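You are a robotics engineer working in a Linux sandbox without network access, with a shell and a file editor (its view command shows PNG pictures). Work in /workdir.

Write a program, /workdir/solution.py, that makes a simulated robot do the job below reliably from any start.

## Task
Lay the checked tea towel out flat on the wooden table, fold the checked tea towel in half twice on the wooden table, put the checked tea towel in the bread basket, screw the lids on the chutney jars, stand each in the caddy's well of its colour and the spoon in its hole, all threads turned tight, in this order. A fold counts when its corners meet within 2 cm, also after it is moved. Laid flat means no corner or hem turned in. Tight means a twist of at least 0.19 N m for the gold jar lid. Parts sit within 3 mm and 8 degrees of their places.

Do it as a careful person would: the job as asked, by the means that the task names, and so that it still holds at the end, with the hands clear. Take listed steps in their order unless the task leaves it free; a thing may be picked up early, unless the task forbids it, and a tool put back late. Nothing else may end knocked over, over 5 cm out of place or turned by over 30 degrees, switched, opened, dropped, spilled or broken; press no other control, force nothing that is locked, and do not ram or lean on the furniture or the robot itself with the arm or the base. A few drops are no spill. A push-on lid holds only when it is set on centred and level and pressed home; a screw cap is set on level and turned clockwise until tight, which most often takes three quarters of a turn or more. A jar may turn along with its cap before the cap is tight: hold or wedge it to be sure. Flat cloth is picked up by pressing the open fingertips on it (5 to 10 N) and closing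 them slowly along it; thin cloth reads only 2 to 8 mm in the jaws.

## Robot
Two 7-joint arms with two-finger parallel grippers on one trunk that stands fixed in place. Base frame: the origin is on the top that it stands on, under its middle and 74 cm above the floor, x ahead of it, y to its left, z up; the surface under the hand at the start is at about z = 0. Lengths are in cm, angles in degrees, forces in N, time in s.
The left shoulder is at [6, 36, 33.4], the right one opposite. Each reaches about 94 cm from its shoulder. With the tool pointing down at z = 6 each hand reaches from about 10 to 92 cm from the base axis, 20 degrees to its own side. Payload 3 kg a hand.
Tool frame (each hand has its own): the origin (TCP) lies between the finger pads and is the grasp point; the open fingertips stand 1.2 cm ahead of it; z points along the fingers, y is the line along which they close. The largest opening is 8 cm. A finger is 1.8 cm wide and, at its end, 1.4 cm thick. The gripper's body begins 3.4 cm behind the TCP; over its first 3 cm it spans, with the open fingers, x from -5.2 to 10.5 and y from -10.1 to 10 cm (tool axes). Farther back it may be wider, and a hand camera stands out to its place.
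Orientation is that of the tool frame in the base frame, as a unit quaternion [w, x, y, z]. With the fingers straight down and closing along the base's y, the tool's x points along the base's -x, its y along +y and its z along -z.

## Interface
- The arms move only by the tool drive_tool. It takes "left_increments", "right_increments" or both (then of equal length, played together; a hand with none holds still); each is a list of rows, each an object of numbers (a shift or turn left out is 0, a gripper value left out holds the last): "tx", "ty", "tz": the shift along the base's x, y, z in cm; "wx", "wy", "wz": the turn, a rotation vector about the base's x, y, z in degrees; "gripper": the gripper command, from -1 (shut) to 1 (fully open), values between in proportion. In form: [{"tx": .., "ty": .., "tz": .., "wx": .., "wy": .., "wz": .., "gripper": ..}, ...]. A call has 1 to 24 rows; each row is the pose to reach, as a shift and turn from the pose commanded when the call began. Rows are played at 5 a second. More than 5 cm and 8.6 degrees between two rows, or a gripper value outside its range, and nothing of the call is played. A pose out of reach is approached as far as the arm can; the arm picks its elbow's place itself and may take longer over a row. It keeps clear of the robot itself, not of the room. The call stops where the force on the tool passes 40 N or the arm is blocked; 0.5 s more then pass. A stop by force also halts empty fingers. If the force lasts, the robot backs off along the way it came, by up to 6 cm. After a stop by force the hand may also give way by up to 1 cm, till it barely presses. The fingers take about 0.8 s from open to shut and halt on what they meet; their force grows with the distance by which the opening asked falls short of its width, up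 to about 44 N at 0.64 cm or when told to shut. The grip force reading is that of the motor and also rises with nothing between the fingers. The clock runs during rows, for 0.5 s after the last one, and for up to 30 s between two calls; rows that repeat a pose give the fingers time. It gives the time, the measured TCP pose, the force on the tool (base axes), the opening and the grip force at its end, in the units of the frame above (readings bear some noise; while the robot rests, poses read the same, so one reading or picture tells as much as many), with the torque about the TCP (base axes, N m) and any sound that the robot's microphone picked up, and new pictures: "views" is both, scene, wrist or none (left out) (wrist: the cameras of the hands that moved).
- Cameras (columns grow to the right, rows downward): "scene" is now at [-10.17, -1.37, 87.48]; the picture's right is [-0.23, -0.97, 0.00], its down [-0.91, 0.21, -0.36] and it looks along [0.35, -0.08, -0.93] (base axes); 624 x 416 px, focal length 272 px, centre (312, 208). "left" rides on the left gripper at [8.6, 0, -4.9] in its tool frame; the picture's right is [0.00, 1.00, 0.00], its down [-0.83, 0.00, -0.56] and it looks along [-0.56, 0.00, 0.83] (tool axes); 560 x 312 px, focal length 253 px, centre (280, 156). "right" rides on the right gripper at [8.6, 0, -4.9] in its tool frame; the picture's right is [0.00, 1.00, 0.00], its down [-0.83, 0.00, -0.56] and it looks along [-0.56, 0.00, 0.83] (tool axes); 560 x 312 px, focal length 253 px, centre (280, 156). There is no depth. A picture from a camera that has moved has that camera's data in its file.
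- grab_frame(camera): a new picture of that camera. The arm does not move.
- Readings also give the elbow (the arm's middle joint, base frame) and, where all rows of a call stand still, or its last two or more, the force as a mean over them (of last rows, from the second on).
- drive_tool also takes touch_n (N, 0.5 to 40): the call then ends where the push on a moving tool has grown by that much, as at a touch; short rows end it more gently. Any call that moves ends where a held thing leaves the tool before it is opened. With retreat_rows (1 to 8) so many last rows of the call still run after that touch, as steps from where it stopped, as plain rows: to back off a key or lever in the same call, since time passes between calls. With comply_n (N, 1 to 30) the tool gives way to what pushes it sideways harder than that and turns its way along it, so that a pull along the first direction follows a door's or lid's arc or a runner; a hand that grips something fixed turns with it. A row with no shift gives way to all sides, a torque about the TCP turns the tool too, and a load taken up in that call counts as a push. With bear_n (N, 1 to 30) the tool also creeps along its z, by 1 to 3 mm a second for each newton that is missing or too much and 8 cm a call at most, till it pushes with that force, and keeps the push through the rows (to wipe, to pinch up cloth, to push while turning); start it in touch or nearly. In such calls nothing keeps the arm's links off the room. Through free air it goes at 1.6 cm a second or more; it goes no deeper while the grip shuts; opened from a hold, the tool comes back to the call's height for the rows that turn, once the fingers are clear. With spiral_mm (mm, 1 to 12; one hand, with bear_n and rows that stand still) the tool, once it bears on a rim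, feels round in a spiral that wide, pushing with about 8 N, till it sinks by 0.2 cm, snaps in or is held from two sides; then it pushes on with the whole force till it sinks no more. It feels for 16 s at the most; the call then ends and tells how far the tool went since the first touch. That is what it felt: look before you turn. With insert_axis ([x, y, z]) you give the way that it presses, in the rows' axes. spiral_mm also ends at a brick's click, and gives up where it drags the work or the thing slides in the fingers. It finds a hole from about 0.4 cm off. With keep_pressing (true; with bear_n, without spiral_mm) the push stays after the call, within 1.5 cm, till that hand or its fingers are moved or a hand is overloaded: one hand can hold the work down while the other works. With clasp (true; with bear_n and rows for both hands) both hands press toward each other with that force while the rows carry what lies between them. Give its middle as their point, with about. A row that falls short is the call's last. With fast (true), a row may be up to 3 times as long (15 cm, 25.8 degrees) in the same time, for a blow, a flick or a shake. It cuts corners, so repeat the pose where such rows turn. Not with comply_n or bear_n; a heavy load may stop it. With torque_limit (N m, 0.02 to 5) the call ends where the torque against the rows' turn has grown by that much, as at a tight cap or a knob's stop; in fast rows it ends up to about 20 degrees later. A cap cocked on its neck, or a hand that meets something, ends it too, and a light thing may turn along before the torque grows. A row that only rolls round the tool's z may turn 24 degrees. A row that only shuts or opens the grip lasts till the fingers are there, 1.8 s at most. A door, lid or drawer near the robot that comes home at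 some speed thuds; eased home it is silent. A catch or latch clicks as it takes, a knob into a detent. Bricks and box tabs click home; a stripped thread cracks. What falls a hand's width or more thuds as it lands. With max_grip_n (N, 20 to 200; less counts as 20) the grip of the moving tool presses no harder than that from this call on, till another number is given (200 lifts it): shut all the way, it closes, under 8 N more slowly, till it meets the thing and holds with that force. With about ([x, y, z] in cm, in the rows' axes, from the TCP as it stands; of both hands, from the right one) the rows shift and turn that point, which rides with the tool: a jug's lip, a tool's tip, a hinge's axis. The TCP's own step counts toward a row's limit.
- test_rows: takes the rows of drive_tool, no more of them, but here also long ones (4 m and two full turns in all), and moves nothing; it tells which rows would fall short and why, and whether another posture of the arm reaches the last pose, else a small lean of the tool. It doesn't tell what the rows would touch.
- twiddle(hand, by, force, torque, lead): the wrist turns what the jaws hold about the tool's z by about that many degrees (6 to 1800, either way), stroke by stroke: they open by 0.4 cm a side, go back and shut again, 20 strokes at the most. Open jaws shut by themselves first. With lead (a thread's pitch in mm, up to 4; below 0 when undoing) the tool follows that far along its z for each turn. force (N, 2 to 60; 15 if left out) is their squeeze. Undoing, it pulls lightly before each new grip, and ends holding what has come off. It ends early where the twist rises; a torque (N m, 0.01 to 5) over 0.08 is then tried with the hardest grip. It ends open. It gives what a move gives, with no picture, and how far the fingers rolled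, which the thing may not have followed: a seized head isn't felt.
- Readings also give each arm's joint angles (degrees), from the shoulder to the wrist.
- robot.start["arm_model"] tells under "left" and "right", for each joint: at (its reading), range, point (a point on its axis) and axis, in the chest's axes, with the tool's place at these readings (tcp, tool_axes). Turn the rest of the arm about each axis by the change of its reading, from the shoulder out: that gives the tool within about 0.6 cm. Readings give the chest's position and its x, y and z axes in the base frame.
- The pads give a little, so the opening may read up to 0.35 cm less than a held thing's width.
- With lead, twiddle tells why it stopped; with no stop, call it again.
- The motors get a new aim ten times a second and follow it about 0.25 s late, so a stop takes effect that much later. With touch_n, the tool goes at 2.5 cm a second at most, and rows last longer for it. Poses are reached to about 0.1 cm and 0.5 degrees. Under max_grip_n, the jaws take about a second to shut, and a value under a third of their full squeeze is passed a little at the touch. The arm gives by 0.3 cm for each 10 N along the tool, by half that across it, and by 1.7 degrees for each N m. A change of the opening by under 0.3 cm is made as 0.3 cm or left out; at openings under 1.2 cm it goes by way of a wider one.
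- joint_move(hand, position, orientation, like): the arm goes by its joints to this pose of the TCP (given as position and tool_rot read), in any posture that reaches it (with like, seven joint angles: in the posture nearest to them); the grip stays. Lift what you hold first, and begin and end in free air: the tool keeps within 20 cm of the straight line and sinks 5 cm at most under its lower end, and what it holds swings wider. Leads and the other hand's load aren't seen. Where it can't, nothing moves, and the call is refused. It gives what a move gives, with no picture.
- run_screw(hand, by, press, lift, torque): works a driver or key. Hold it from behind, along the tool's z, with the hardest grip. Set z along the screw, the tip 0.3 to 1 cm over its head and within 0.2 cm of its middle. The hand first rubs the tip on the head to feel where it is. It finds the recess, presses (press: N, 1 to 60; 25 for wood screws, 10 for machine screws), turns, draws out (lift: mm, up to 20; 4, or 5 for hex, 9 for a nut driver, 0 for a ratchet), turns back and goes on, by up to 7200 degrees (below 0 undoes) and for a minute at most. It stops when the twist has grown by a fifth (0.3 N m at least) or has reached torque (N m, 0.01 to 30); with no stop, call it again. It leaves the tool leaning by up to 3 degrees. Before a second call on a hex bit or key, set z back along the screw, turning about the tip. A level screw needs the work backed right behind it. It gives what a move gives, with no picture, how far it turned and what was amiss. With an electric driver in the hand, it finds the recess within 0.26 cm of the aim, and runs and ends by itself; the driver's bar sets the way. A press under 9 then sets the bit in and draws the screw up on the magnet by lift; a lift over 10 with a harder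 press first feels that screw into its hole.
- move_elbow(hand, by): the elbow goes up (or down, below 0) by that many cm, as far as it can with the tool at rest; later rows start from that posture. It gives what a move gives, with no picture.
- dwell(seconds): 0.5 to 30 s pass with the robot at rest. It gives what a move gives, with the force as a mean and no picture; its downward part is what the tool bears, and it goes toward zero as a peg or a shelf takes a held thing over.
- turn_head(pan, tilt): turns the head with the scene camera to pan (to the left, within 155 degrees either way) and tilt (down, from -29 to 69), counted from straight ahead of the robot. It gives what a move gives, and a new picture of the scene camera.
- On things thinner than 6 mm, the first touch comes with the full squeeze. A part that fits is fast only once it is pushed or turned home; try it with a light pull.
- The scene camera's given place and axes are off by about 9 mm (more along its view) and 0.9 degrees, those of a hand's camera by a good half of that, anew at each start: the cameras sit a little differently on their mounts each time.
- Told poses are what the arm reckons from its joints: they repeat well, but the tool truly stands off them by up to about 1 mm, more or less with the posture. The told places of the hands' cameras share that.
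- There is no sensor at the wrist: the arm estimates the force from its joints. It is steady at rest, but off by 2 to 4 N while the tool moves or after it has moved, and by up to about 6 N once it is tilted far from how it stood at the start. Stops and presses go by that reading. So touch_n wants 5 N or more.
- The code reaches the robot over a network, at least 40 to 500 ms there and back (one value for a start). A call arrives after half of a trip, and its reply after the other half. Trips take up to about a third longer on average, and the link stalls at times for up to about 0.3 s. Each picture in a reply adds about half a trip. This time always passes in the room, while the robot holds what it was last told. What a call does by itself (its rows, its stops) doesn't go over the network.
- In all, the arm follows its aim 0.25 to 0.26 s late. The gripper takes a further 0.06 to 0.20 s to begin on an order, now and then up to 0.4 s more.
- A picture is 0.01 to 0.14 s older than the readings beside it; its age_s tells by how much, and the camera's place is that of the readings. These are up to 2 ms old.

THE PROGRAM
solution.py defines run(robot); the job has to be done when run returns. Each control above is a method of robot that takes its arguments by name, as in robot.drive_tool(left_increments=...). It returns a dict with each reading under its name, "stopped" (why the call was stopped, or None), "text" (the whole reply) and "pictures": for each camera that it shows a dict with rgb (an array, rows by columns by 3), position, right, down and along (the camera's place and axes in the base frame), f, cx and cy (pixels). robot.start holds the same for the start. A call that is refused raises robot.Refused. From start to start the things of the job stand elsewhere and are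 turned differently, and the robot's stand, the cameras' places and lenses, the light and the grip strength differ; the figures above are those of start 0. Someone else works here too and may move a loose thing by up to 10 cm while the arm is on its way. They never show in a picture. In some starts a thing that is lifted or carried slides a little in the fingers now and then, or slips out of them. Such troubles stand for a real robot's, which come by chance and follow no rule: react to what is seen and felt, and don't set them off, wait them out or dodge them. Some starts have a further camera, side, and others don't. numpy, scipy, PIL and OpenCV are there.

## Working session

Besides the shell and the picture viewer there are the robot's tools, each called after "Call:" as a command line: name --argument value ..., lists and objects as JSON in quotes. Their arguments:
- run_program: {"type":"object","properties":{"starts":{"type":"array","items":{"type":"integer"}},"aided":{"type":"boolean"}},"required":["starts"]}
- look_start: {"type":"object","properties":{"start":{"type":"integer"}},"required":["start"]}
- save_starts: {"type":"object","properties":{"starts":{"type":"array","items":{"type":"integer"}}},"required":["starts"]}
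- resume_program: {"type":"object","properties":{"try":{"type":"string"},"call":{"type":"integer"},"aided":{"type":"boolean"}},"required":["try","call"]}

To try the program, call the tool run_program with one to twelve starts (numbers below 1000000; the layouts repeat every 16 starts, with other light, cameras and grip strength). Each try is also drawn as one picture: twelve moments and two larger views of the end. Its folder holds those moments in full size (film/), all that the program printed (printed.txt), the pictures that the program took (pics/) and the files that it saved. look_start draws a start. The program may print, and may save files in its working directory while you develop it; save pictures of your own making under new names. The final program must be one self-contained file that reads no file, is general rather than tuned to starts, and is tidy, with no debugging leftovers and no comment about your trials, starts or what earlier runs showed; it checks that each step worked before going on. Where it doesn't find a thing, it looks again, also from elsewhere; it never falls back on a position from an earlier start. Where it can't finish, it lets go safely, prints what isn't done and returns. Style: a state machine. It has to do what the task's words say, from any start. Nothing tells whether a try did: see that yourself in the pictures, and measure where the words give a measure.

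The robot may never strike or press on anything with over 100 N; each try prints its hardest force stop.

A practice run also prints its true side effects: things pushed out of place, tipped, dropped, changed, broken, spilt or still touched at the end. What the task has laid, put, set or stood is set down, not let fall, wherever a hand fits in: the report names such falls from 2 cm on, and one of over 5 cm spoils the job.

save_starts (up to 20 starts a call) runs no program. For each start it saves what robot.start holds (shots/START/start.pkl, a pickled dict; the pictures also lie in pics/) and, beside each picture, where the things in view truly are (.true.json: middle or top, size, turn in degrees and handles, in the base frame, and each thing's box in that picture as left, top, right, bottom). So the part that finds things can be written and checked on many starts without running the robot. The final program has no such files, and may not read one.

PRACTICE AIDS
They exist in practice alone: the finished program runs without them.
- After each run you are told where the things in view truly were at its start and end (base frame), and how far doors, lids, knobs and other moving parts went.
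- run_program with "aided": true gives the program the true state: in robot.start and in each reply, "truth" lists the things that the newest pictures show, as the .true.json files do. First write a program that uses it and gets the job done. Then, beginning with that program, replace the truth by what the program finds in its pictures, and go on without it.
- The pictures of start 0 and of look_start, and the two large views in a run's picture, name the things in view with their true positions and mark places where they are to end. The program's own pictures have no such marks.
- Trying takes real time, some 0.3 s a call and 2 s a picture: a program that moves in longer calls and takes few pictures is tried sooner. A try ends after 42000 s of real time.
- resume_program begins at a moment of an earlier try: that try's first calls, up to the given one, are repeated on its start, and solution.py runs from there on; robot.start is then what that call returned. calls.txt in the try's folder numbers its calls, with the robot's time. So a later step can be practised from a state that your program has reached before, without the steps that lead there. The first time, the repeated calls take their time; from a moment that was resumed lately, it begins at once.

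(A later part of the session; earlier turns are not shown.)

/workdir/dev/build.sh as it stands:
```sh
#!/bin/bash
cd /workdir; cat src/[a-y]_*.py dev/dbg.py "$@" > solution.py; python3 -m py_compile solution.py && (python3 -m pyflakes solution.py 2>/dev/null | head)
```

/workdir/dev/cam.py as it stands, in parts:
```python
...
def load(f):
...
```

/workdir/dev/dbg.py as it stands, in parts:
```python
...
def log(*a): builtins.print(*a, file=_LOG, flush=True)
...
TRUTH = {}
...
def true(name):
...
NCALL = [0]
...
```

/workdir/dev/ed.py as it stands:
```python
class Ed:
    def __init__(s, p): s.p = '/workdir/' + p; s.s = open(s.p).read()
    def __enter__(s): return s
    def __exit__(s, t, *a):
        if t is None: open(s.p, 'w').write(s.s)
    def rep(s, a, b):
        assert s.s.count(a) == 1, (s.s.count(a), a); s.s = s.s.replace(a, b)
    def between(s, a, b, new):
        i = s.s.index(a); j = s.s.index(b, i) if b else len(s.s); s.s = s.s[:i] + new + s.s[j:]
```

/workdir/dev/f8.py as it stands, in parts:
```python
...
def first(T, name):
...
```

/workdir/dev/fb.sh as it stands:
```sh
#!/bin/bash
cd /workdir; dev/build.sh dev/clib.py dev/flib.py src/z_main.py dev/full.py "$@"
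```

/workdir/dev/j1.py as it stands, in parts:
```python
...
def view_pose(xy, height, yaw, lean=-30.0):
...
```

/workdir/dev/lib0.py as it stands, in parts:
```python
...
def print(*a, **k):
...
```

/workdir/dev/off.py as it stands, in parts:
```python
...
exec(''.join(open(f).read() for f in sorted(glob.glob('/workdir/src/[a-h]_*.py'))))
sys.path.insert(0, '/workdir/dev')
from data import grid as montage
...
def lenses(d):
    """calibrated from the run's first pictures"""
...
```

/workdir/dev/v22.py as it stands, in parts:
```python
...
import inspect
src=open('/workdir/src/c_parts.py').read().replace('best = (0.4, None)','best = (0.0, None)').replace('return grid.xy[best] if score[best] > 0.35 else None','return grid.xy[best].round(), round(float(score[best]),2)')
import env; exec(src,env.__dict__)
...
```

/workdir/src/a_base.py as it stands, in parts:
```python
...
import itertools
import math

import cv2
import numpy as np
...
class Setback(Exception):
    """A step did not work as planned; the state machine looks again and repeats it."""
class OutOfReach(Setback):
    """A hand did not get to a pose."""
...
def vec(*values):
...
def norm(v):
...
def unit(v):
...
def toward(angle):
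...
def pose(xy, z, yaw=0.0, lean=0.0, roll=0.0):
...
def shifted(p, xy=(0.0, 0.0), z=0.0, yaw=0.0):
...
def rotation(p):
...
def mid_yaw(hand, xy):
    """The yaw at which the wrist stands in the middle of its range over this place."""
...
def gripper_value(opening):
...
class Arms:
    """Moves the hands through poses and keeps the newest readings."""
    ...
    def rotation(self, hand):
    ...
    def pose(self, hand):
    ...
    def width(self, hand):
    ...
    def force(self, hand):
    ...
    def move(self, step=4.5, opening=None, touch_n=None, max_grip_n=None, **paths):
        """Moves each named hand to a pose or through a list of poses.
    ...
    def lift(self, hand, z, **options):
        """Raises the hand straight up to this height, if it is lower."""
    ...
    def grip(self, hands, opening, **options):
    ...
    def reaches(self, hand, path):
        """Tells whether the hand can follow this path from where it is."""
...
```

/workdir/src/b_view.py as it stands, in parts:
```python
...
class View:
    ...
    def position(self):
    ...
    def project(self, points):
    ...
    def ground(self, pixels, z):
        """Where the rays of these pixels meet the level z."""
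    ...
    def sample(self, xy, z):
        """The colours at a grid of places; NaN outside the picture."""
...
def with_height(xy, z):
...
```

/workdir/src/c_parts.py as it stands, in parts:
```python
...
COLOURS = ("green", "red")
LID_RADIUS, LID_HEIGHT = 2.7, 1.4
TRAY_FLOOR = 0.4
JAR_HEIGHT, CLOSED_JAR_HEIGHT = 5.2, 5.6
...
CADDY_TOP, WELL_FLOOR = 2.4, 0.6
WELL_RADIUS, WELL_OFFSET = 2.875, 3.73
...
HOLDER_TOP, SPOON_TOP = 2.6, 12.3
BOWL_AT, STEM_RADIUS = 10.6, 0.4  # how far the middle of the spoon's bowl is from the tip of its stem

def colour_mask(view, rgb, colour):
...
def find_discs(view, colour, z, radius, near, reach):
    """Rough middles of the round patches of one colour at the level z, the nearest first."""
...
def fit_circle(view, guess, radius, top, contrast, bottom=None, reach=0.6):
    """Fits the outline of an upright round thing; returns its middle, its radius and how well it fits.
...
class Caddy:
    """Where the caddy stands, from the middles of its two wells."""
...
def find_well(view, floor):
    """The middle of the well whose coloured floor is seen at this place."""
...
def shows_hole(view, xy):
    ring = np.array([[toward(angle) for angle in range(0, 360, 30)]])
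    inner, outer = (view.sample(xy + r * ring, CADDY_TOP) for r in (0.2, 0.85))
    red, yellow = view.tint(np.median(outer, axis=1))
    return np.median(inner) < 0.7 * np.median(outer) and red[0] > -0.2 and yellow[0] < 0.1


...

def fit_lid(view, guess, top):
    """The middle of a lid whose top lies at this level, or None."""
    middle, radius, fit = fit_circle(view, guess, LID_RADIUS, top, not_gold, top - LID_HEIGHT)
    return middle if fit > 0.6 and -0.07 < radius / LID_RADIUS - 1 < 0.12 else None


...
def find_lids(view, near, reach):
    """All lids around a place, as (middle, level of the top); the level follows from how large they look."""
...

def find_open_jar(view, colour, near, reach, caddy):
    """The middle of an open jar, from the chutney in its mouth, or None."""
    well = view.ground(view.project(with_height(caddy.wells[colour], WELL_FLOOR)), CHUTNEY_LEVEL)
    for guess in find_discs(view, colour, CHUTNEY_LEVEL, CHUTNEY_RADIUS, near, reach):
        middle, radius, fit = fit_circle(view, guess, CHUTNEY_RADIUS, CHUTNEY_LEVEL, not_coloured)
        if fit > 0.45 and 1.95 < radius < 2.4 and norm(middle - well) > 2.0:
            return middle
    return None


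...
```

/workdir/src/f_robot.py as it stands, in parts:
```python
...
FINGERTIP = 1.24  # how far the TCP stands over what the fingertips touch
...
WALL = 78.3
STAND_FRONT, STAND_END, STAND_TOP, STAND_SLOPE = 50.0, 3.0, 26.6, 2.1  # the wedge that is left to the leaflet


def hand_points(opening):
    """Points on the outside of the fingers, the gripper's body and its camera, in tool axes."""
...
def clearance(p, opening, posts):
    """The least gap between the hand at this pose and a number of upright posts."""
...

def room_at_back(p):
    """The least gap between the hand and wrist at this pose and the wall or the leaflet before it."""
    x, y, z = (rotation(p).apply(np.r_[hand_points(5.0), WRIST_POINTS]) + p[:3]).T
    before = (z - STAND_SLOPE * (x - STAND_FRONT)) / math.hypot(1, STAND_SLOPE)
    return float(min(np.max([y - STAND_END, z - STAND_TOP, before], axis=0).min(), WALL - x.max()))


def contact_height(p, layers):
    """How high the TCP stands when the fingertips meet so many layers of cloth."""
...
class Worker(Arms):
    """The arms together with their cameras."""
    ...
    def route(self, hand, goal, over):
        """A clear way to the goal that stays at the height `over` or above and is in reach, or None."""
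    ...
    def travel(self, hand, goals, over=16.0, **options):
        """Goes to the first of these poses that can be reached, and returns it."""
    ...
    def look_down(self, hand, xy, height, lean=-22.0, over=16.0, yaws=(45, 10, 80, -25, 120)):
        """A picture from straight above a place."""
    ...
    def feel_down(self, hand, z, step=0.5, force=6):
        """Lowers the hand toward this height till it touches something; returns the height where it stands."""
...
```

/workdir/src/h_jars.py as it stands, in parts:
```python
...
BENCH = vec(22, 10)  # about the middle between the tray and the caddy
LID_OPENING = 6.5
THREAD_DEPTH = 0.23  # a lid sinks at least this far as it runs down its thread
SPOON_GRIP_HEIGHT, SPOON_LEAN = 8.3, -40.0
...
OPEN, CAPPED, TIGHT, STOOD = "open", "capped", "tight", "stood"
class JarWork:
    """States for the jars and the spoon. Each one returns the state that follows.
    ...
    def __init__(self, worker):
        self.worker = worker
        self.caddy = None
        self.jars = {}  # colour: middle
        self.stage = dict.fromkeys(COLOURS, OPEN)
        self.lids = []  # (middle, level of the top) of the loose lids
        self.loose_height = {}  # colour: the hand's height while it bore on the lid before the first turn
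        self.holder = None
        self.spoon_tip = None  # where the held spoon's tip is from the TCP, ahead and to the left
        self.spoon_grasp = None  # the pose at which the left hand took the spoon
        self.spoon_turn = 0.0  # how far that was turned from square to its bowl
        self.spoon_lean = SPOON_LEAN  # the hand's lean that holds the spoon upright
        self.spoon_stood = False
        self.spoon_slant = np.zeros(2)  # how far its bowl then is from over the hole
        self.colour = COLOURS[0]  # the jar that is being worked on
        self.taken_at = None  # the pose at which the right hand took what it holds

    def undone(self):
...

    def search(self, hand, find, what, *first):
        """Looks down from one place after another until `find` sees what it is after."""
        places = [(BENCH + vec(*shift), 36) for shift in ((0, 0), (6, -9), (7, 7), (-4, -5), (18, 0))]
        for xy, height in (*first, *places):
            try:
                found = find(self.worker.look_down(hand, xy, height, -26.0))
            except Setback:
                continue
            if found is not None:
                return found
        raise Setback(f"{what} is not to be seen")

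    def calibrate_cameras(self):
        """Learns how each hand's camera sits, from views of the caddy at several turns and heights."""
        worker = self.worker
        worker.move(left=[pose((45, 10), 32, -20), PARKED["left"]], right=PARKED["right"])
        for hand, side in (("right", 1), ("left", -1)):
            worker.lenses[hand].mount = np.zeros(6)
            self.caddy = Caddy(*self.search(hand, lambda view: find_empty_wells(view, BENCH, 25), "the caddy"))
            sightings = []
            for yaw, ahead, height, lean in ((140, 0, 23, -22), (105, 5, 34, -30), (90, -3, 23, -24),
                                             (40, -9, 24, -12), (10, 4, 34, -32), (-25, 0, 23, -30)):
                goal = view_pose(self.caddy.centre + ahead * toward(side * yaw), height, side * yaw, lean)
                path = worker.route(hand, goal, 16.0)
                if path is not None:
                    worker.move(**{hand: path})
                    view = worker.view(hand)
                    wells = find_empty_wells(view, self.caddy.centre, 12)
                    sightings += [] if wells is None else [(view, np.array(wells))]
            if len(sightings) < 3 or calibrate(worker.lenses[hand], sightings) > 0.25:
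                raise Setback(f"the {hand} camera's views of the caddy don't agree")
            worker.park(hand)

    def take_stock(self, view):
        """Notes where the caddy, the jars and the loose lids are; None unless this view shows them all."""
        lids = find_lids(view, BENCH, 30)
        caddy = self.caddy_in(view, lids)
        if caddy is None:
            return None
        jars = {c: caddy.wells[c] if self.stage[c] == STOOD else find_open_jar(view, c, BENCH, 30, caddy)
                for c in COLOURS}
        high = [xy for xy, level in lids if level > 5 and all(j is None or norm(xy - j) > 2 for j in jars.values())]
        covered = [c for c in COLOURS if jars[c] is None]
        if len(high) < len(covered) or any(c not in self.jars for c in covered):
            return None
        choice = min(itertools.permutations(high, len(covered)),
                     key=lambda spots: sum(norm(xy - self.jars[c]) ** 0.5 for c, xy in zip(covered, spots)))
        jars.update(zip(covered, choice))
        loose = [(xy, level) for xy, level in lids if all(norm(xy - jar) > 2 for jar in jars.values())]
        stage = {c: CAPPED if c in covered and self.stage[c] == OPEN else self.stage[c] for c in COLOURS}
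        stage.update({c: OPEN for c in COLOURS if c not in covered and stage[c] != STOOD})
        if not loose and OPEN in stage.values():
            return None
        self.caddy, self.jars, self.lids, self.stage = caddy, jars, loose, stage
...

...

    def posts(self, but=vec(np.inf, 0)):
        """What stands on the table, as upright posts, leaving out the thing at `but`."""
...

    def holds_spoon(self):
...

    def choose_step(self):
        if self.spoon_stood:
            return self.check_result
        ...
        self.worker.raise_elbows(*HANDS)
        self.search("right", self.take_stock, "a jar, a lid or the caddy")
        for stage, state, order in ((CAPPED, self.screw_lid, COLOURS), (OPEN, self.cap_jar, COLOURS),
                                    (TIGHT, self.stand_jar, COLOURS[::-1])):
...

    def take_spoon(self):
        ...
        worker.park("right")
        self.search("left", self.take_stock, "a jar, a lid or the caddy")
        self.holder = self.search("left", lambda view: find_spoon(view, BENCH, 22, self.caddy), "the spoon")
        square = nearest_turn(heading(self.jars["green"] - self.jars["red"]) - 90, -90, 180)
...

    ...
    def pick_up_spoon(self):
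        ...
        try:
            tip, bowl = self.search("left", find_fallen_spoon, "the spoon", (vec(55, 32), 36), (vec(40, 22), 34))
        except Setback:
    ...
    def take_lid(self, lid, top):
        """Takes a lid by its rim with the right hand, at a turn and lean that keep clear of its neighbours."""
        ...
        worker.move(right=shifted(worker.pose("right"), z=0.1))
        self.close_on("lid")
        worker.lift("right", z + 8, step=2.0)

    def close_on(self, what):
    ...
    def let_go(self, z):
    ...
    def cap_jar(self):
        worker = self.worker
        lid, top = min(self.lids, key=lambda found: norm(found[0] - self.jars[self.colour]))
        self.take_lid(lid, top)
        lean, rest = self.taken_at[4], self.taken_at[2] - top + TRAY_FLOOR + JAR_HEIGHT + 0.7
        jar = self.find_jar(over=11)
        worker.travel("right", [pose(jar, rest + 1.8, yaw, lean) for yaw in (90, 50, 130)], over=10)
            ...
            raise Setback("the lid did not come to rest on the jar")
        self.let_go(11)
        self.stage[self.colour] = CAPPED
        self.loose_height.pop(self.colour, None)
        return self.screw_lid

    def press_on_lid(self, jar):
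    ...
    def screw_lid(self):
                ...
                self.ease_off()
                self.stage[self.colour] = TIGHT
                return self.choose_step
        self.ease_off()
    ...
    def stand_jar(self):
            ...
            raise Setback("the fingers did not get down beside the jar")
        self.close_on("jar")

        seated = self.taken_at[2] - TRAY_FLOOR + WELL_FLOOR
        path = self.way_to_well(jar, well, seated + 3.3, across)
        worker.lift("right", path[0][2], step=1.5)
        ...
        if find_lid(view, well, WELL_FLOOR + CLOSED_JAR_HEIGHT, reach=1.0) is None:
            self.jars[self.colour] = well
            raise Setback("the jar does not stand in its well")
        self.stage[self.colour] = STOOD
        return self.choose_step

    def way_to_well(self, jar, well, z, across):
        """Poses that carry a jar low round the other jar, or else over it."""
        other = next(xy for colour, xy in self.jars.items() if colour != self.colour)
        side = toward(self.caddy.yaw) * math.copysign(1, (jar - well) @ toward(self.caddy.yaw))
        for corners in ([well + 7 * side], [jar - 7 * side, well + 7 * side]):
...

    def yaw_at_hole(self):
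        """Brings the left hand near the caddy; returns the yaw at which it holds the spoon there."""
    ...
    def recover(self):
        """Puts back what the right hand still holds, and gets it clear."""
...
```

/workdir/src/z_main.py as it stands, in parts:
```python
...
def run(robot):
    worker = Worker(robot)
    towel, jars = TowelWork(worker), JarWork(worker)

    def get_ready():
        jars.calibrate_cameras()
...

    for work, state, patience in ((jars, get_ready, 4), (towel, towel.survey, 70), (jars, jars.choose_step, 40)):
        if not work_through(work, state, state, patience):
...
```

View /tmp/m.png

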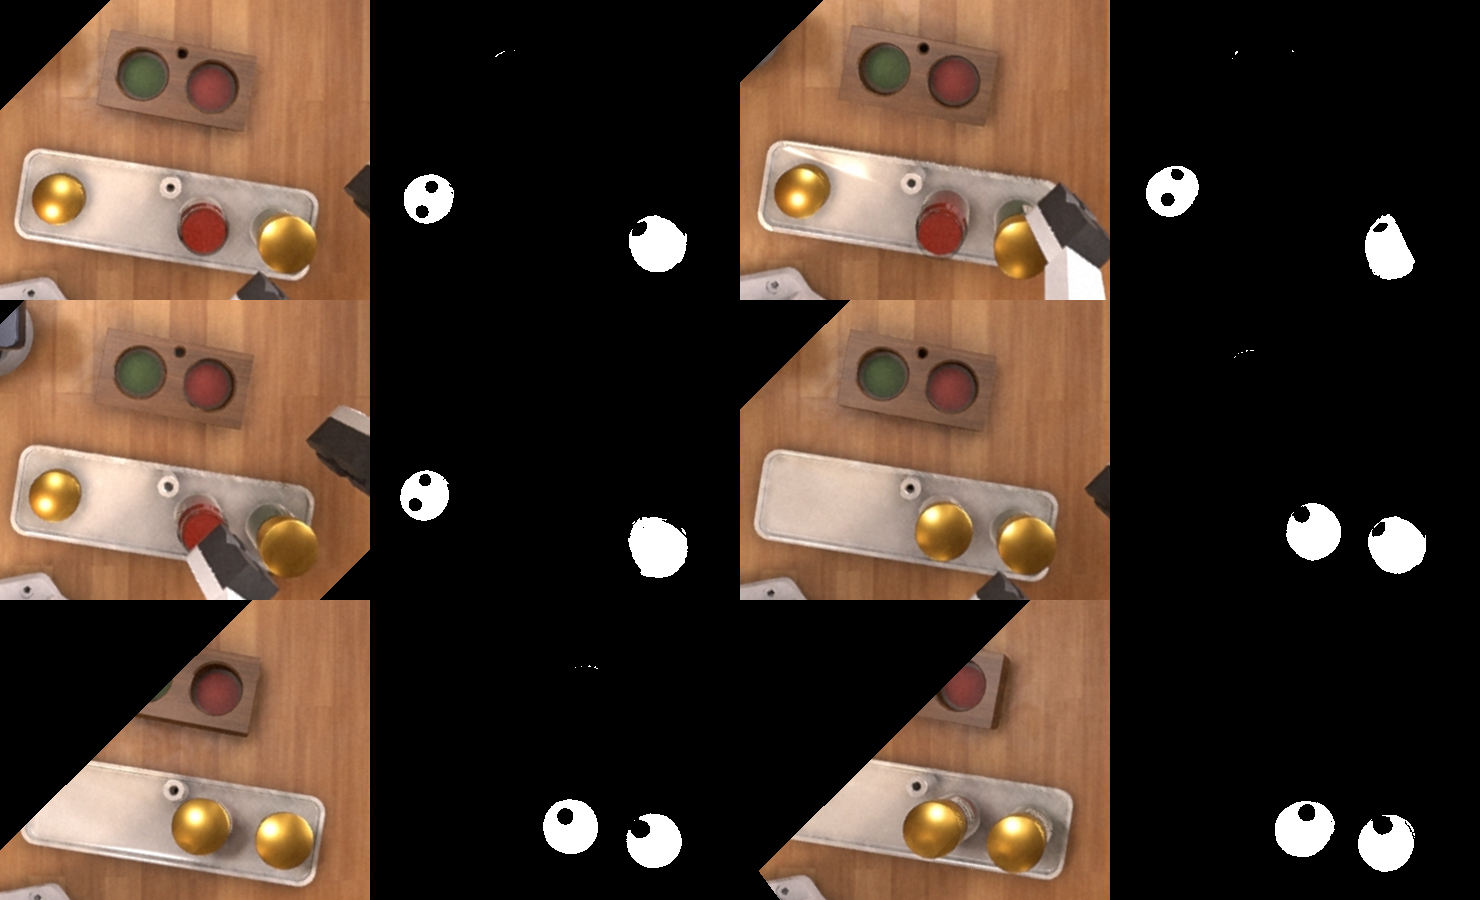

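```bash
cd /workdir && cat > /tmp/e.py <<'EOF'
import sys; sys.path.insert(0,'/workdir/dev')
from ed import Ed
with Ed('src/a_base.py') as e:
    e.rep('import math\n', 'import math\nfrom functools import partial\n')
with Ed('src/c_parts.py') as e:
    e.between('def fit_lid(view, guess, top):', 'def find_open_jar(', '''def find_lids(view, near, top, reach):
    """The middles of the lids whose tops lie flat at this level, the nearest first."""
    circles = [fit_circle(view, guess, LID_RADIUS, top, not_gold, top - LID_HEIGHT)
               for guess in find_discs(view, "gold", top - 0.3, LID_RADIUS, near, reach) if guess[0] > 0]
    return [middle for middle, radius, fit in circles if fit > 0.6 and -0.08 < radius / LID_RADIUS - 1 < 0.12]


def find_lid(view, near, top, reach=2.0):
    return next(iter(find_lids(view, near, top, reach)), None)


def lid_silhouette(view, middle, axis, margin=0.0):
    """The pixels that a lid with this middle and axis covers."""
    across = unit(np.cross(axis, (0.6, 0.8, 0.3)))
    ring = (LID_RADIUS + margin) * CIRCLE @ np.array([across, np.cross(axis, across)])
    pixels = view.project(middle + np.r_[ring + axis * LID_HEIGHT / 2, ring - axis * LID_HEIGHT / 2])
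    hull = cv2.convexHull(np.int32(16 * np.clip(pixels, -999, 999)))
    return cv2.fillConvexPoly(np.zeros(view.rgb.shape[:2], np.uint8), hull, 1, shift=4) > 0


def stray_gold(view, known):
    """For each pixel 1 if it is gold, else -1; but 0 in glints and at the `known` lids, given as (middle, level of the top)."""
    votes = np.where(view.rgb[..., :2].min(axis=2) > 225, 0, -1)
    votes[ndimage.binary_opening(ndimage.binary_fill_holes(colour_mask(view, view.rgb, "gold")), iterations=2)] = 1
    for xy, top in known:
        votes[lid_silhouette(view, with_height(xy, top - LID_HEIGHT / 2), UP, 0.3)] = 0
    return votes


def find_stray(view, known, z=3.0):
    """The middle of the largest patch of gold besides the known lids, taken to be at the level z; or None."""
    _, _, stats, pixels = cv2.connectedComponentsWithStats(np.uint8(stray_gold(view, known) > 0))
    areas = stats[1:, cv2.CC_STAT_AREA] * (view.position[2] / view.f) ** 2
    patches = [(area, x, y) for area, (x, y) in zip(areas, view.ground(pixels[1:], z))
               if 5 < area < 80 and x > 0 and (x < STAND_FRONT + 4 or y > STAND_END)]
    return vec(*max(patches)[1:]) if patches else None


def measure_stray(views, known):
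    """The middle and the axis of a lid that may lie any way, from views round it; or None."""
    views = [view for view in views if find_stray(view, known) is not None]
    if len(views) < 2:
        return None
    votes = [stray_gold(view, known) for view in views]
    pixels = [view.project(with_height(find_stray(view, known), 3.0)) for view in views]
    sightings = [with_height([view.ground(pixel, z) for view, pixel in zip(views, pixels)], z) for z in np.arange(0.5, 9, 0.2)]
    middle = np.median(min(sightings, key=lambda places: np.abs(places - np.median(places, axis=0)).sum()), axis=0)

    def axis(tip):
        return Rotation.from_rotvec([*tip, 0]).apply(UP)

    def misfit(lid):
        return -sum(vote[lid_silhouette(view, lid[:3], axis(lid[3:]))].sum() for view, vote in zip(views, votes))

    lid = min((np.r_[middle, tip] for tip in itertools.product(np.linspace(-1.5, 1.5, 13), repeat=2)), key=misfit)
    for size in (0.3, 0.15):
        lid = minimize(misfit, lid, method="Nelder-Mead", options={"initial_simplex": lid + size * np.eye(6, 5), "xatol": 0.01}).x
    covered = sum(lid_silhouette(view, lid[:3], axis(lid[3:])).sum() for view in views)
    return (lid[:3], axis(lid[3:])) if -misfit(lid) > 0.4 * covered else None


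def chutney_under(views, middle, axis, colour):
    """How much of this colour the views show where the jar under this lid would be."""
    return sum(colour_mask(view, view.rgb, colour)[lid_silhouette(view, middle - depth * axis, axis)].sum()
               for view in views for depth in (1.6, 3.2))


''')
    e.rep('''BOWL_AT, STEM_RADIUS =''', '''STAND_FRONT, STAND_END, STAND_TOP, STAND_SLOPE = 50.0, 3.0, 26.6, 2.1  # the wedge that is left to the leaflet
UP, CIRCLE = vec(0, 0, 1), np.array([toward(angle) for angle in range(0, 360, 10)])
BOWL_AT, STEM_RADIUS =''')
    e.rep('''    ring = np.array([[toward(angle) for angle in range(0, 360, 30)]])
    inner, outer = (view.sample(xy + r * ring, CADDY_TOP) for r in (0.2, 0.85))''', '''    inner, outer = (view.sample(xy + r * CIRCLE[None], CADDY_TOP) for r in (0.2, 0.85))''')
with Ed('src/f_robot.py') as e:
    e.rep('''STAND_FRONT, STAND_END, STAND_TOP, STAND_SLOPE = 50.0, 3.0, 26.6, 2.1  # the wedge that is left to the leaflet
''', '')
    e.rep('''def room_at_back(p):''', '''def room_below(p):
    """How high the gripper's body and camera stay over the table at this pose."""
    points = hand_points(0.0)
    return float(rotation(p).apply(points[points[:, 2] < -3])[:, 2].min() + p[2])


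def room_at_back(p):''')
with Ed('src/z_main.py') as e:
    e.between('    def get_ready():', '    for work, state, patience', '')
    e.rep('''JarWork(worker)

    for work, state, patience in ((jars, get_ready, 4)''', '''JarWork(worker)
    for work, state, patience in ((jars, jars.get_ready, 4)''')
with Ed('src/h_jars.py') as e:
    e.rep('''LID_OPENING = 6.5
''', '''LOOKOUTS = [(BENCH + shift, 36) for shift in ((0, 0), (6, -9), (7, 7), (-4, -5), (18, 0))]  # place and height of the camera
FAR_LOOKOUTS = [(vec(*xy), 36) for xy in ((44, 24), (58, 14), (38, -12), (28, 28), (36, -28))]
FREE_SPOTS = [vec(42, 5), vec(45, 15), vec(39, -8)]  # where a fallen lid or jar is set down
LID_OPENING = 6.5
''')
    e.rep('''        self.jars = {}  # colour: middle
''', '''        self.jars = dict.fromkeys(COLOURS, BENCH)  # the middles of the jars that are known to stand
''')
    e.rep('''# (middle, level of the top) of the loose lids
''', '''# (middle, level of the top) of the loose lids that are known to lie flat
        self.lid_faces = UP  # which way the top of a stray lid is thought to face
''')
    e.between('    def search(self, hand, find, what, *first):', '    def calibrate_cameras(self):', '''    def search_all(self, hand, finders, lookouts=LOOKOUTS):
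        """Looks down from one place after another until each finder has seen what it is after; returns what they saw."""
        found = [None] * len(finders)
        for xy, height in lookouts:
            with contextlib.suppress(Setback):
                view = self.worker.look_down(hand, xy, height, -26.0)
                found = [find(view) if seen is None else seen for find, seen in zip(finders, found)]
            if all(seen is not None for seen in found):
                break
        return found

    def search(self, hand, find, what, lookouts=LOOKOUTS):
        found, = self.search_all(hand, [find], lookouts)
        if found is None:
            raise Setback(f"{what} is not to be seen")
        return found

''')
    e.between('    def take_stock(self, view):', '    def posts(self', '''    def take_stock(self, hand):
        """Notes where the caddy and the jars are, and forgets lids that are no longer where they were."""
        finders = [partial(self.jar_in, colour=c, reach=30 if self.stage[c] == OPEN else 1.5) for c in self.jars]
        finders += [partial(find_lid, near=xy, top=top, reach=1.5) for xy, top in self.lids]
        caddy, *places = self.search_all(hand, [self.caddy_in] + finders)
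        self.lids = [(xy, top) for xy, (_, top) in zip(places[len(self.jars):], self.lids) if xy is not None]
        for colour, xy in list(zip(self.jars, places)):
            if xy is not None:
                self.jars[colour] = xy
            elif self.stage[colour] == CAPPED:
                self.stage[colour] = OPEN
            elif self.stage[colour] != OPEN:
                del self.jars[colour]
            if self.stage[colour] in (TIGHT, STOOD):
                self.stage[colour] = STOOD if xy is not None and norm(xy - self.caddy.wells[colour]) < 1.0 else TIGHT
        if not self.misses_lid() and any(seen is None for seen in [caddy] + places):
            raise Setback("a jar or the caddy is not to be seen")

    def known_lids(self):
        return self.lids + [(xy, TRAY_FLOOR + CLOSED_JAR_HEIGHT) for c, xy in self.jars.items() if self.stage[c] != OPEN]

    def misses_lid(self):
        return len(self.known_lids()) < len(COLOURS)

    def caddy_in(self, view):
        """Notes and returns the caddy, from its empty wells and from the lids of the jars in it; None if it isn't seen."""
        options = [[], []]
        for places, (colour, near) in zip(options, self.caddy.wells.items()):
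            if self.stage[colour] != STOOD:
                places += [find_well(view, xy) for xy in find_discs(view, colour, WELL_FLOOR, 2.1, near, 14)]
            if self.stage[colour] in (TIGHT, STOOD):
                places += find_lids(view, near, WELL_FLOOR + CLOSED_JAR_HEIGHT, 14)
        caddies = [Caddy(green, red) for green, red in itertools.product(*options)
                   if green is not None and red is not None and abs(norm(red - green) - 2 * WELL_OFFSET) < 0.5]
        caddies = [caddy for caddy in caddies if caddy.along @ self.caddy.along > 0.5]
        if not caddies:
            return None
        self.caddy = min(caddies, key=lambda caddy: norm(caddy.centre - self.caddy.centre))
        return self.caddy

    def find_caddy(self, hand):
        self.search(hand, self.caddy_in, "the caddy", [(self.caddy.centre, 24)] + LOOKOUTS)

    def jar_in(self, view, colour, reach=2.0):
        if self.stage[colour] == OPEN:
            return find_open_jar(view, colour, self.jars[colour], reach, self.caddy)
        return find_lid(view, self.jars[colour], TRAY_FLOOR + CLOSED_JAR_HEIGHT, reach)

    def find_jar(self):
        """Measures where the jar that is being worked on stands, from straight above it."""
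        jar = self.jar_in(self.worker.look_down("right", self.jars[self.colour], 21, over=11), self.colour)
        if jar is None:
            raise Setback(f"the {self.colour} jar is no longer where it was")
        self.jars[self.colour] = jar
        return jar

    def look_at_stray(self):
        """The middle of a lid that has gone astray, the way its top faces, and the colour of its jar if it is on one."""
        worker, known, views = self.worker, self.known_lids(), []
        spot = self.search("right", partial(find_stray, known=known), "a lid", LOOKOUTS + FAR_LOOKOUTS)
        for ahead, left, lean in ((2, 11, -26), (10, 0, -40), (2, -11, -26), (-9, 0, 0)):
            with contextlib.suppress(OutOfReach):
                worker.travel("right", [view_pose(spot + ahead * toward(yaw) + left * toward(yaw + 90), 25, yaw, lean)
                                        for yaw in (70, 35, 105, 0)], over=15, opening=8.0)
                views.append(worker.view("right"))
        found = measure_stray(views, known)
        if found is None:
            raise Setback("the stray lid cannot be made out")
        middle, axis = found
        axes = [axis * np.sign(axis[2])] if abs(axis[2]) > 0.4 else [axis, -axis]
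        lost = [colour for colour in COLOURS if colour not in self.jars]
        if not lost or middle[2] < LID_RADIUS - 0.7:
            return middle, max(axes, key=lambda axis: axis @ self.lid_faces), None
        return middle, *max(itertools.product(axes, lost), key=lambda choice: chutney_under(views, middle, *choice))

''')
    e.s = e.s.replace('self.find_jar(over=11)', 'self.find_jar()')
    e.rep('''    def choose_step(self):
''', '''    def get_ready(self):
        def both_lids(view):
            lids = [(xy, TRAY_FLOOR + LID_HEIGHT) for xy in find_lids(view, BENCH, TRAY_FLOOR + LID_HEIGHT, 30)]
            return lids if len(lids) == len(COLOURS) else None

        self.calibrate_cameras()
        self.lids = self.search("left", both_lids, "a lid")
        self.take_stock("left")
        self.worker.posts = [(*xy, *size) for xy in self.jars.values() for size in ((5.0, 2.7), (2.7, 5.7))]

    def choose_step(self):
''')
    e.between('''        self.search("right", self.take_stock, "a jar''', '''        for stage, state, order in''', '''        if not self.misses_lid():
            self.take_stock("right")
        if self.misses_lid():
            return self.set_upright
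''')
    e.rep('''        self.search("left", self.take_stock, "a jar, a lid or the caddy")
''', '''        self.take_stock("left")
''')
    e.rep('''"the spoon", (vec(55, 32), 36), (vec(40, 22), 34))''', '''"the spoon", [(vec(55, 32), 36), (vec(40, 22), 34)] + LOOKOUTS)''')
    e.rep('''        lid, top = min(self.lids, key=lambda found: norm(found[0] - self.jars[self.colour]))
        self.take_lid(lid, top)
''', '''        self.lids.sort(key=lambda found: norm(found[0] - self.jars[self.colour]))
        lid, top = self.lids[0]
        self.take_lid(lid, top)
        del self.lids[0]
        worker.lift("right", top + 8, step=2.0)
''')
    e.rep('''        self.close_on("lid")
        worker.lift("right", z + 8, step=2.0)
''', '''        self.close_on("lid")
''')
    e.rep('''        self.let_go(11)
        self.stage[self.colour] = CAPPED
        self.loose_height.pop(self.colour, None)
''', '''        self.stage[self.colour] = CAPPED
        self.loose_height.pop(self.colour, None)
        self.let_go(11)
''')
    e.rep('''                self.stage[self.colour] = TIGHT
''', '''                self.stage[self.colour] = TIGHT if self.holds_spoon() else CAPPED  # a slipping spoon cuts a stroke short
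''')
    e.rep('''        self.lids = [(self.find_jar(), TRAY_FLOOR + JAR_HEIGHT + 0.7)]''', '''        self.lids.append((self.find_jar(), TRAY_FLOOR + JAR_HEIGHT + 0.7))''')
    e.rep('''        self.close_on("jar")

''', '''        self.close_on("jar")
        del self.jars[self.colour]

''')
    e.rep('''            self.jars[self.colour] = well
            raise Setback("the jar does not stand in its well")
        self.stage[self.colour] = STOOD
''', '''            raise Setback("the jar does not stand in its well")
        self.jars[self.colour], self.stage[self.colour] = well, STOOD
''')
    e.rep('''        other = next(xy for colour, xy in self.jars.items() if colour != self.colour)
''', '''        other, = self.jars.values()
''')
    e.rep('''    def yaw_at_hole(self):''', '''    def set_upright(self):
        """Finds a lid or a closed jar that has gone astray. Unless it is upright, it is turned toward that at a free spot."""
        worker = self.worker
        middle, axis, colour = self.look_at_stray()
        top, level = middle[2] + LID_HEIGHT / 2, axis[2] > math.cos(math.radians(6))
        if level and colour and top < WELL_FLOOR + CLOSED_JAR_HEIGHT + 0.5:
            self.jars[colour] = middle[:2]
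            return self.choose_step
        if level and not colour:
            self.go_over_stray(middle, UP, LID_HEIGHT / 2, opening=0)
            hollow = worker.feel_down("right", top + FINGERTIP - 0.9, step=0.3) < top + FINGERTIP - 0.6
            worker.lift("right", top + 8)
            if not hollow:
                self.lids.append((middle[:2], top))
                return self.choose_step
            axis = -UP
        grasp, end = self.go_over_stray(middle, axis, (CLOSED_JAR_HEIGHT if colour else LID_HEIGHT) - LID_HEIGHT / 2)
        if worker.feel_down("right", grasp[2], step=0.4) > grasp[2] + 1.0:
            raise Setback("the fingers did not get down beside the stray lid")
        self.close_on("stray lid")
        worker.lift("right", 13, step=2.0)
        ends = [pose(spot, end[2], yaw, end[4]) for spot in FREE_SPOTS for yaw in (75, 50, 100)]
        worker.travel("right", [shifted(p, z=1.5) for p in ends if clearance(p, 8.0, self.posts()) > 1], over=13, step=3.0)
        worker.feel_down("right", end[2] - 1.2, step=0.25)
        worker.move(right=shifted(worker.pose("right"), z=0.1))
        self.lid_faces = (rotation(worker.pose("right")) * rotation(grasp).inv()).apply(axis)
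        worker.grip("right", 5.9)
        self.let_go(13)
        return self.set_upright

    def go_over_stray(self, middle, axis, rest, opening=7.2):
        """Brings the right hand over the best grasp of a stray lid whose middle rests at this height when it is upright.

        Returns the grasp and the pose for setting it down: upright if the hand can lean that far, else on its side or as it is.
        """
        plans, posts = [], self.posts(middle[:2])
        floor = 0.1 if min(norm(middle[:2] - spot) for spot in FREE_SPOTS) < 4 else 1.4  # elsewhere the tray may be below
        for yaw, lean in itertools.product(mid_yaw("right", middle) + np.arange(-130, 131, 10), range(-62, 37, 2)):
            askew = abs(axis[:2] @ toward(yaw + 90))
            tilt = math.degrees(math.atan2(axis[:2] @ toward(yaw), axis[2]))
            lowest = middle[2] - LID_RADIUS * norm(axis[:2]) - LID_HEIGHT / 2 * abs(axis[2])
            grasp = pose(middle, 0, yaw, lean)
            grasp[2] = max(middle[2], lowest + contact_height(grasp, 0) * (rest < 1))
            if askew > 0.3 or room_below(grasp) < floor or room_at_back(grasp) < 0.3:
                continue
            cramped = 0.7 - min(0.7, clearance(grasp, 7.2, posts))
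            for quarters, short in itertools.product(range(3), (0, 3, 6)):
                end = pose(middle, 0, yaw, lean + tilt - math.copysign(90 * quarters + short, tilt))
                end[2] = max(LID_RADIUS if quarters == 1 else rest, contact_height(end, 0))
                if abs(end[4]) < 63 and room_below(end) > 0.1:
                    plans.append((quarters + 2 * cramped + askew + short / 20 + (lean ** 2 + end[4] ** 2) / 2e4, grasp, end))
                    break
        for _, grasp, end in sorted(plans, key=lambda plan: plan[0])[:120:2]:
            path = self.worker.route("right", shifted(grasp, z=4.5), 14.0)
            if path is not None and self.worker.reaches("right", path + [grasp]):
                self.worker.move(right=path, opening=opening, step=3.0)
                return grasp, end
        raise OutOfReach("the right hand cannot get at the stray lid")

    def yaw_at_hole(self):''')
EOF
python3 /tmp/e.py && python3 - <<'EOF'
import pickle
T=pickle.load(open('/workdir/runs/190_start55/truth.pkl','rb'))
seen=set()
for _,L in T[-3:]:
    for x in L:
        if x['name'] not in seen and 'towel' not in x['name']: seen.add(x['name']); print({k:v for k,v in x.items() if k!='box'})
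EOF
```

```text
{'name': 'wooden table', 'top': [36.9, -26.2, 0.0], 'size': [153.4, 82.0], 'yaw': -90.0}
{'name': 'bread basket', 'top': [18.5, -58.3, 0.5], 'size': [20.2, 25.2], 'yaw': -86.0}
{'name': 'wooden caddy', 'centre': [18.2, 4.1, 1.2], 'size': [8.0, 15.6, 2.4], 'yaw': -104.0, 'tilt': 0, 'foot_top_z': [0.0, 2.4]}
{'name': 'cilantro chutney jar', 'centre': [14.7, 4.9, 3.2], 'size': [5.2, 5.2, 5.2], 'yaw': 54.0, 'tilt': 0, 'foot_top_z': [0.6, 5.8]}
{'name': 'tomato chutney jar', 'centre': [21.9, 3.2, 3.2], 'size': [5.2, 5.2, 5.2], 'yaw': 53.0, 'tilt': 0, 'foot_top_z': [0.6, 5.8]}
{'name': 'chutney spoon', 'centre': [17.7, 1.2, 6.6], 'size': [2.1, 0.8, 11.9], 'yaw': 3.0, 'tilt': 2, 'foot_top_z': [0.6, 12.5]}
{'name': 'gold jar lid', 'centre': [14.7, 4.9, 5.5], 'size': [5.4, 5.4, 1.4], 'yaw': -6.0, 'tilt': 0, 'foot_top_z': [4.8, 6.2]}
{'name': 'narrow dish', 'centre': [19.3, 19.1, 1.3], 'size': [9.5, 32.0, 2.6], 'yaw': -84.0, 'tilt': 0, 'foot_top_z': [0.0, 2.6]}
```

```bash
cd /workdir && cat > dev/j5.py <<'EOF'
import random, traceback
DROPS = {('cap_jar', 'green'): 2, ('cap_jar', 'red'): 1, ('stand_jar', 'red'): 2, ('stand_jar', 'green'): 2}
ROWS = {'cap_jar': (3, 28), 'stand_jar': (2, 14)}
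def strayhooks(w, J):
    def truelid(p):
        L = true('gold')
        if not L: return None
        l = min(L, key=lambda x: norm(np.array(x['centre']) - p[:3])); c = np.array(l['centre'])
        j = [np.array(x['centre']) for x in true('chutney jar') if norm(np.array(x['centre']) - c) < 2.6]
        return c, l['tilt'], l['yaw'], (c - j[0]) / 2.3 if j else None
    _ls, _go, _fd, _lg = JarWork.look_at_stray, JarWork.go_over_stray, Worker.feel_down, JarWork.let_go
    def ls(J):
        r = _ls(J); log('   stray', *r, 'tilt %.0f' % math.degrees(math.acos(r[1][2])), 'TRUE', truelid(r[0]), 'call', NCALL[0], 't', w.reading['time_s']); return r
    def go(J, *a, **k):
        r = _go(J, *a, **k); log('   plan', *r); return r
    def fd(self, hand, z, **k):
        r = _fd(self, hand, z, **k)
        if STATE[0] == 'set_upright': F = self.force(hand); self.view(hand); log('   felt %.2f' % z, self.pose(hand), 'F', F, 'w', self.width(hand), truelid(self.pose(hand)))
        return r
    JarWork.look_at_stray, JarWork.go_over_stray, Worker.feel_down = ls, go, fd
STATE, FUSE = [''], [None]
def drophook(w, J):
    _play = Arms.play
    def play(self, rows, **o):
        if FUSE[0] is not None and 'right' in rows and J.taken_at is not None:
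            R = [dict(r) for r in rows['right']]
            if FUSE[0] < len(R):
                k = FUSE[0]; FUSE[0] = None; R = R[:k + 4]
                for r in R[k:]: r['gripper'] = gripper_value(5.75)
                _play(self, {'right': R}); _play(self, {'right': [{'tz': 0.0}]}); log('   DROP at', self.pose('right'), 'call', NCALL[0])
                self.reading = dict(self.reading, stopped='the held thing left the tool'); return False
            FUSE[0] -= len(R)
        return _play(self, rows, **o)
    Arms.play = play
def jloop(w, J, state, limit=1900):
    fails = 0
    while state and fails < 16 and w.reading['time_s'] < limit:
        STATE[0] = n = state.__name__; FUSE[0] = None
        if DROPS.get((n, J.colour)): DROPS[n, J.colour] -= 1; FUSE[0] = random.randint(*ROWS[n])
        if n != 'choose_step': log(n, J.colour, w.reading['time_s'], 'call', NCALL[0])
        try: state = state() or (J.choose_step if n == 'get_ready' else None)
        except Setback as e:
            log('SETBACK', n, e); fails += 1; FUSE[0] = None
            try: J.recover()
            except Setback as e: log('SETBACK in recover', e)
            state = state if n == 'get_ready' else J.choose_step
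        if n == 'get_ready': log([l.mount for l in w.lenses.values()])
def run(robot):
    w = Worker(robot); J = JarWork(w); random.seed(int(1000 * robot.start['pictures']['left']['f']))
    strayhooks(w, J); drophook(w, J)
    try: jloop(w, J, J.get_ready)
    except Exception: log(traceback.format_exc())
    log('end', J.undone(), w.reading['time_s'], round(time.time() - _T0))
    pickle.dump(TRUTH.get('all'), open('truth.pkl', 'wb'))
EOF
cat > /tmp/t.py <<'EOF'
exec(open('/workdir/dev/off.py').read()); import time
for d,ns,known in (('191_start73',('652','656','676','700'),[(vec(31.1,17.4),6.0)]),('191_start73',('721','724','731','734'),[(vec(31.1,17.4),6.0)]),('191_start71',('361','366'),[(vec(7.7,17.6),1.8)]),('191_start76',('1044','1047','1054'),[(vec(31,17.4),6.0)]),('191_start66',('476','482','488','479'),[(vec(31.1,20.7),6.0)])):
    L=lenses(d); V=[view(d,n+'_right',L) for n in ns]; t=time.time()
    print([find_stray(v,known) for v in V]); r=measure_stray(V,known); print(r, time.time()-t, [(s,c,chutney_under(V,r[0],s*r[1],c)) for s in (1,-1) for c in COLOURS])
EOF
python3 /tmp/t.py; dev/build.sh dev/j5.py
```

```text
[array([24.93,  7.01]), array([24.7 ,  7.41]), array([25.06,  6.87]), array([24.68,  7.28])]
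(array([24.81,  6.97,  4.69]), array([ 0.03, -0.91,  0.42])) 0.5716607570648193 [(1, 'green', np.int64(107)), (1, 'red', np.int64(4623)), (-1, 'green', np.int64(38)), (-1, 'red', np.int64(1561))]
[array([28.99,  7.63]), array([28.98,  7.97]), array([28.98,  7.25]), array([29.05,  7.8 ])]
(array([29.05,  7.72,  2.65]), array([ 0.22, -0.97,  0.04])) 0.5613031387329102 [(1, 'green', np.int64(0)), (1, 'red', np.int64(3471)), (-1, 'green', np.int64(10)), (-1, 'red', np.int64(0))]
[array([42.85, 24.87]), array([44.73, 24.42])]
(array([44.17, 25.76,  0.76]), array([0.02, 0.06, 1.  ])) 0.28311967849731445 [(1, 'green', np.int64(0)), (1, 'red', np.int64(0)), (-1, 'green', np.int64(0)), (-1, 'red', np.int64(0))]
[array([26.62,  3.64]), array([26.07,  4.53]), array([25.93,  2.89])]
(array([26.25,  4.2 ,  5.86]), array([ 0.16, -0.18,  0.97])) 0.4142007827758789 [(1, 'green', np.int64(54)), (1, 'red', np.int64(18)), (-1, 'green', np.int64(54)), (-1, 'red', np.int64(26))]
[array([23.45, 20.57]), array([22.82, 19.67]), array([21.82, 20.08]), array([22.72, 21.28])]
(array([23.29, 19.61,  5.47]), array([0.25, 0.45, 0.86])) 0.5615508556365967 [(1, 'green', np.int64(478)), (1, 'red', np.int64(0)), (-1, 'green', np.int64(154)), (-1, 'red', np.int64(0))]
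```

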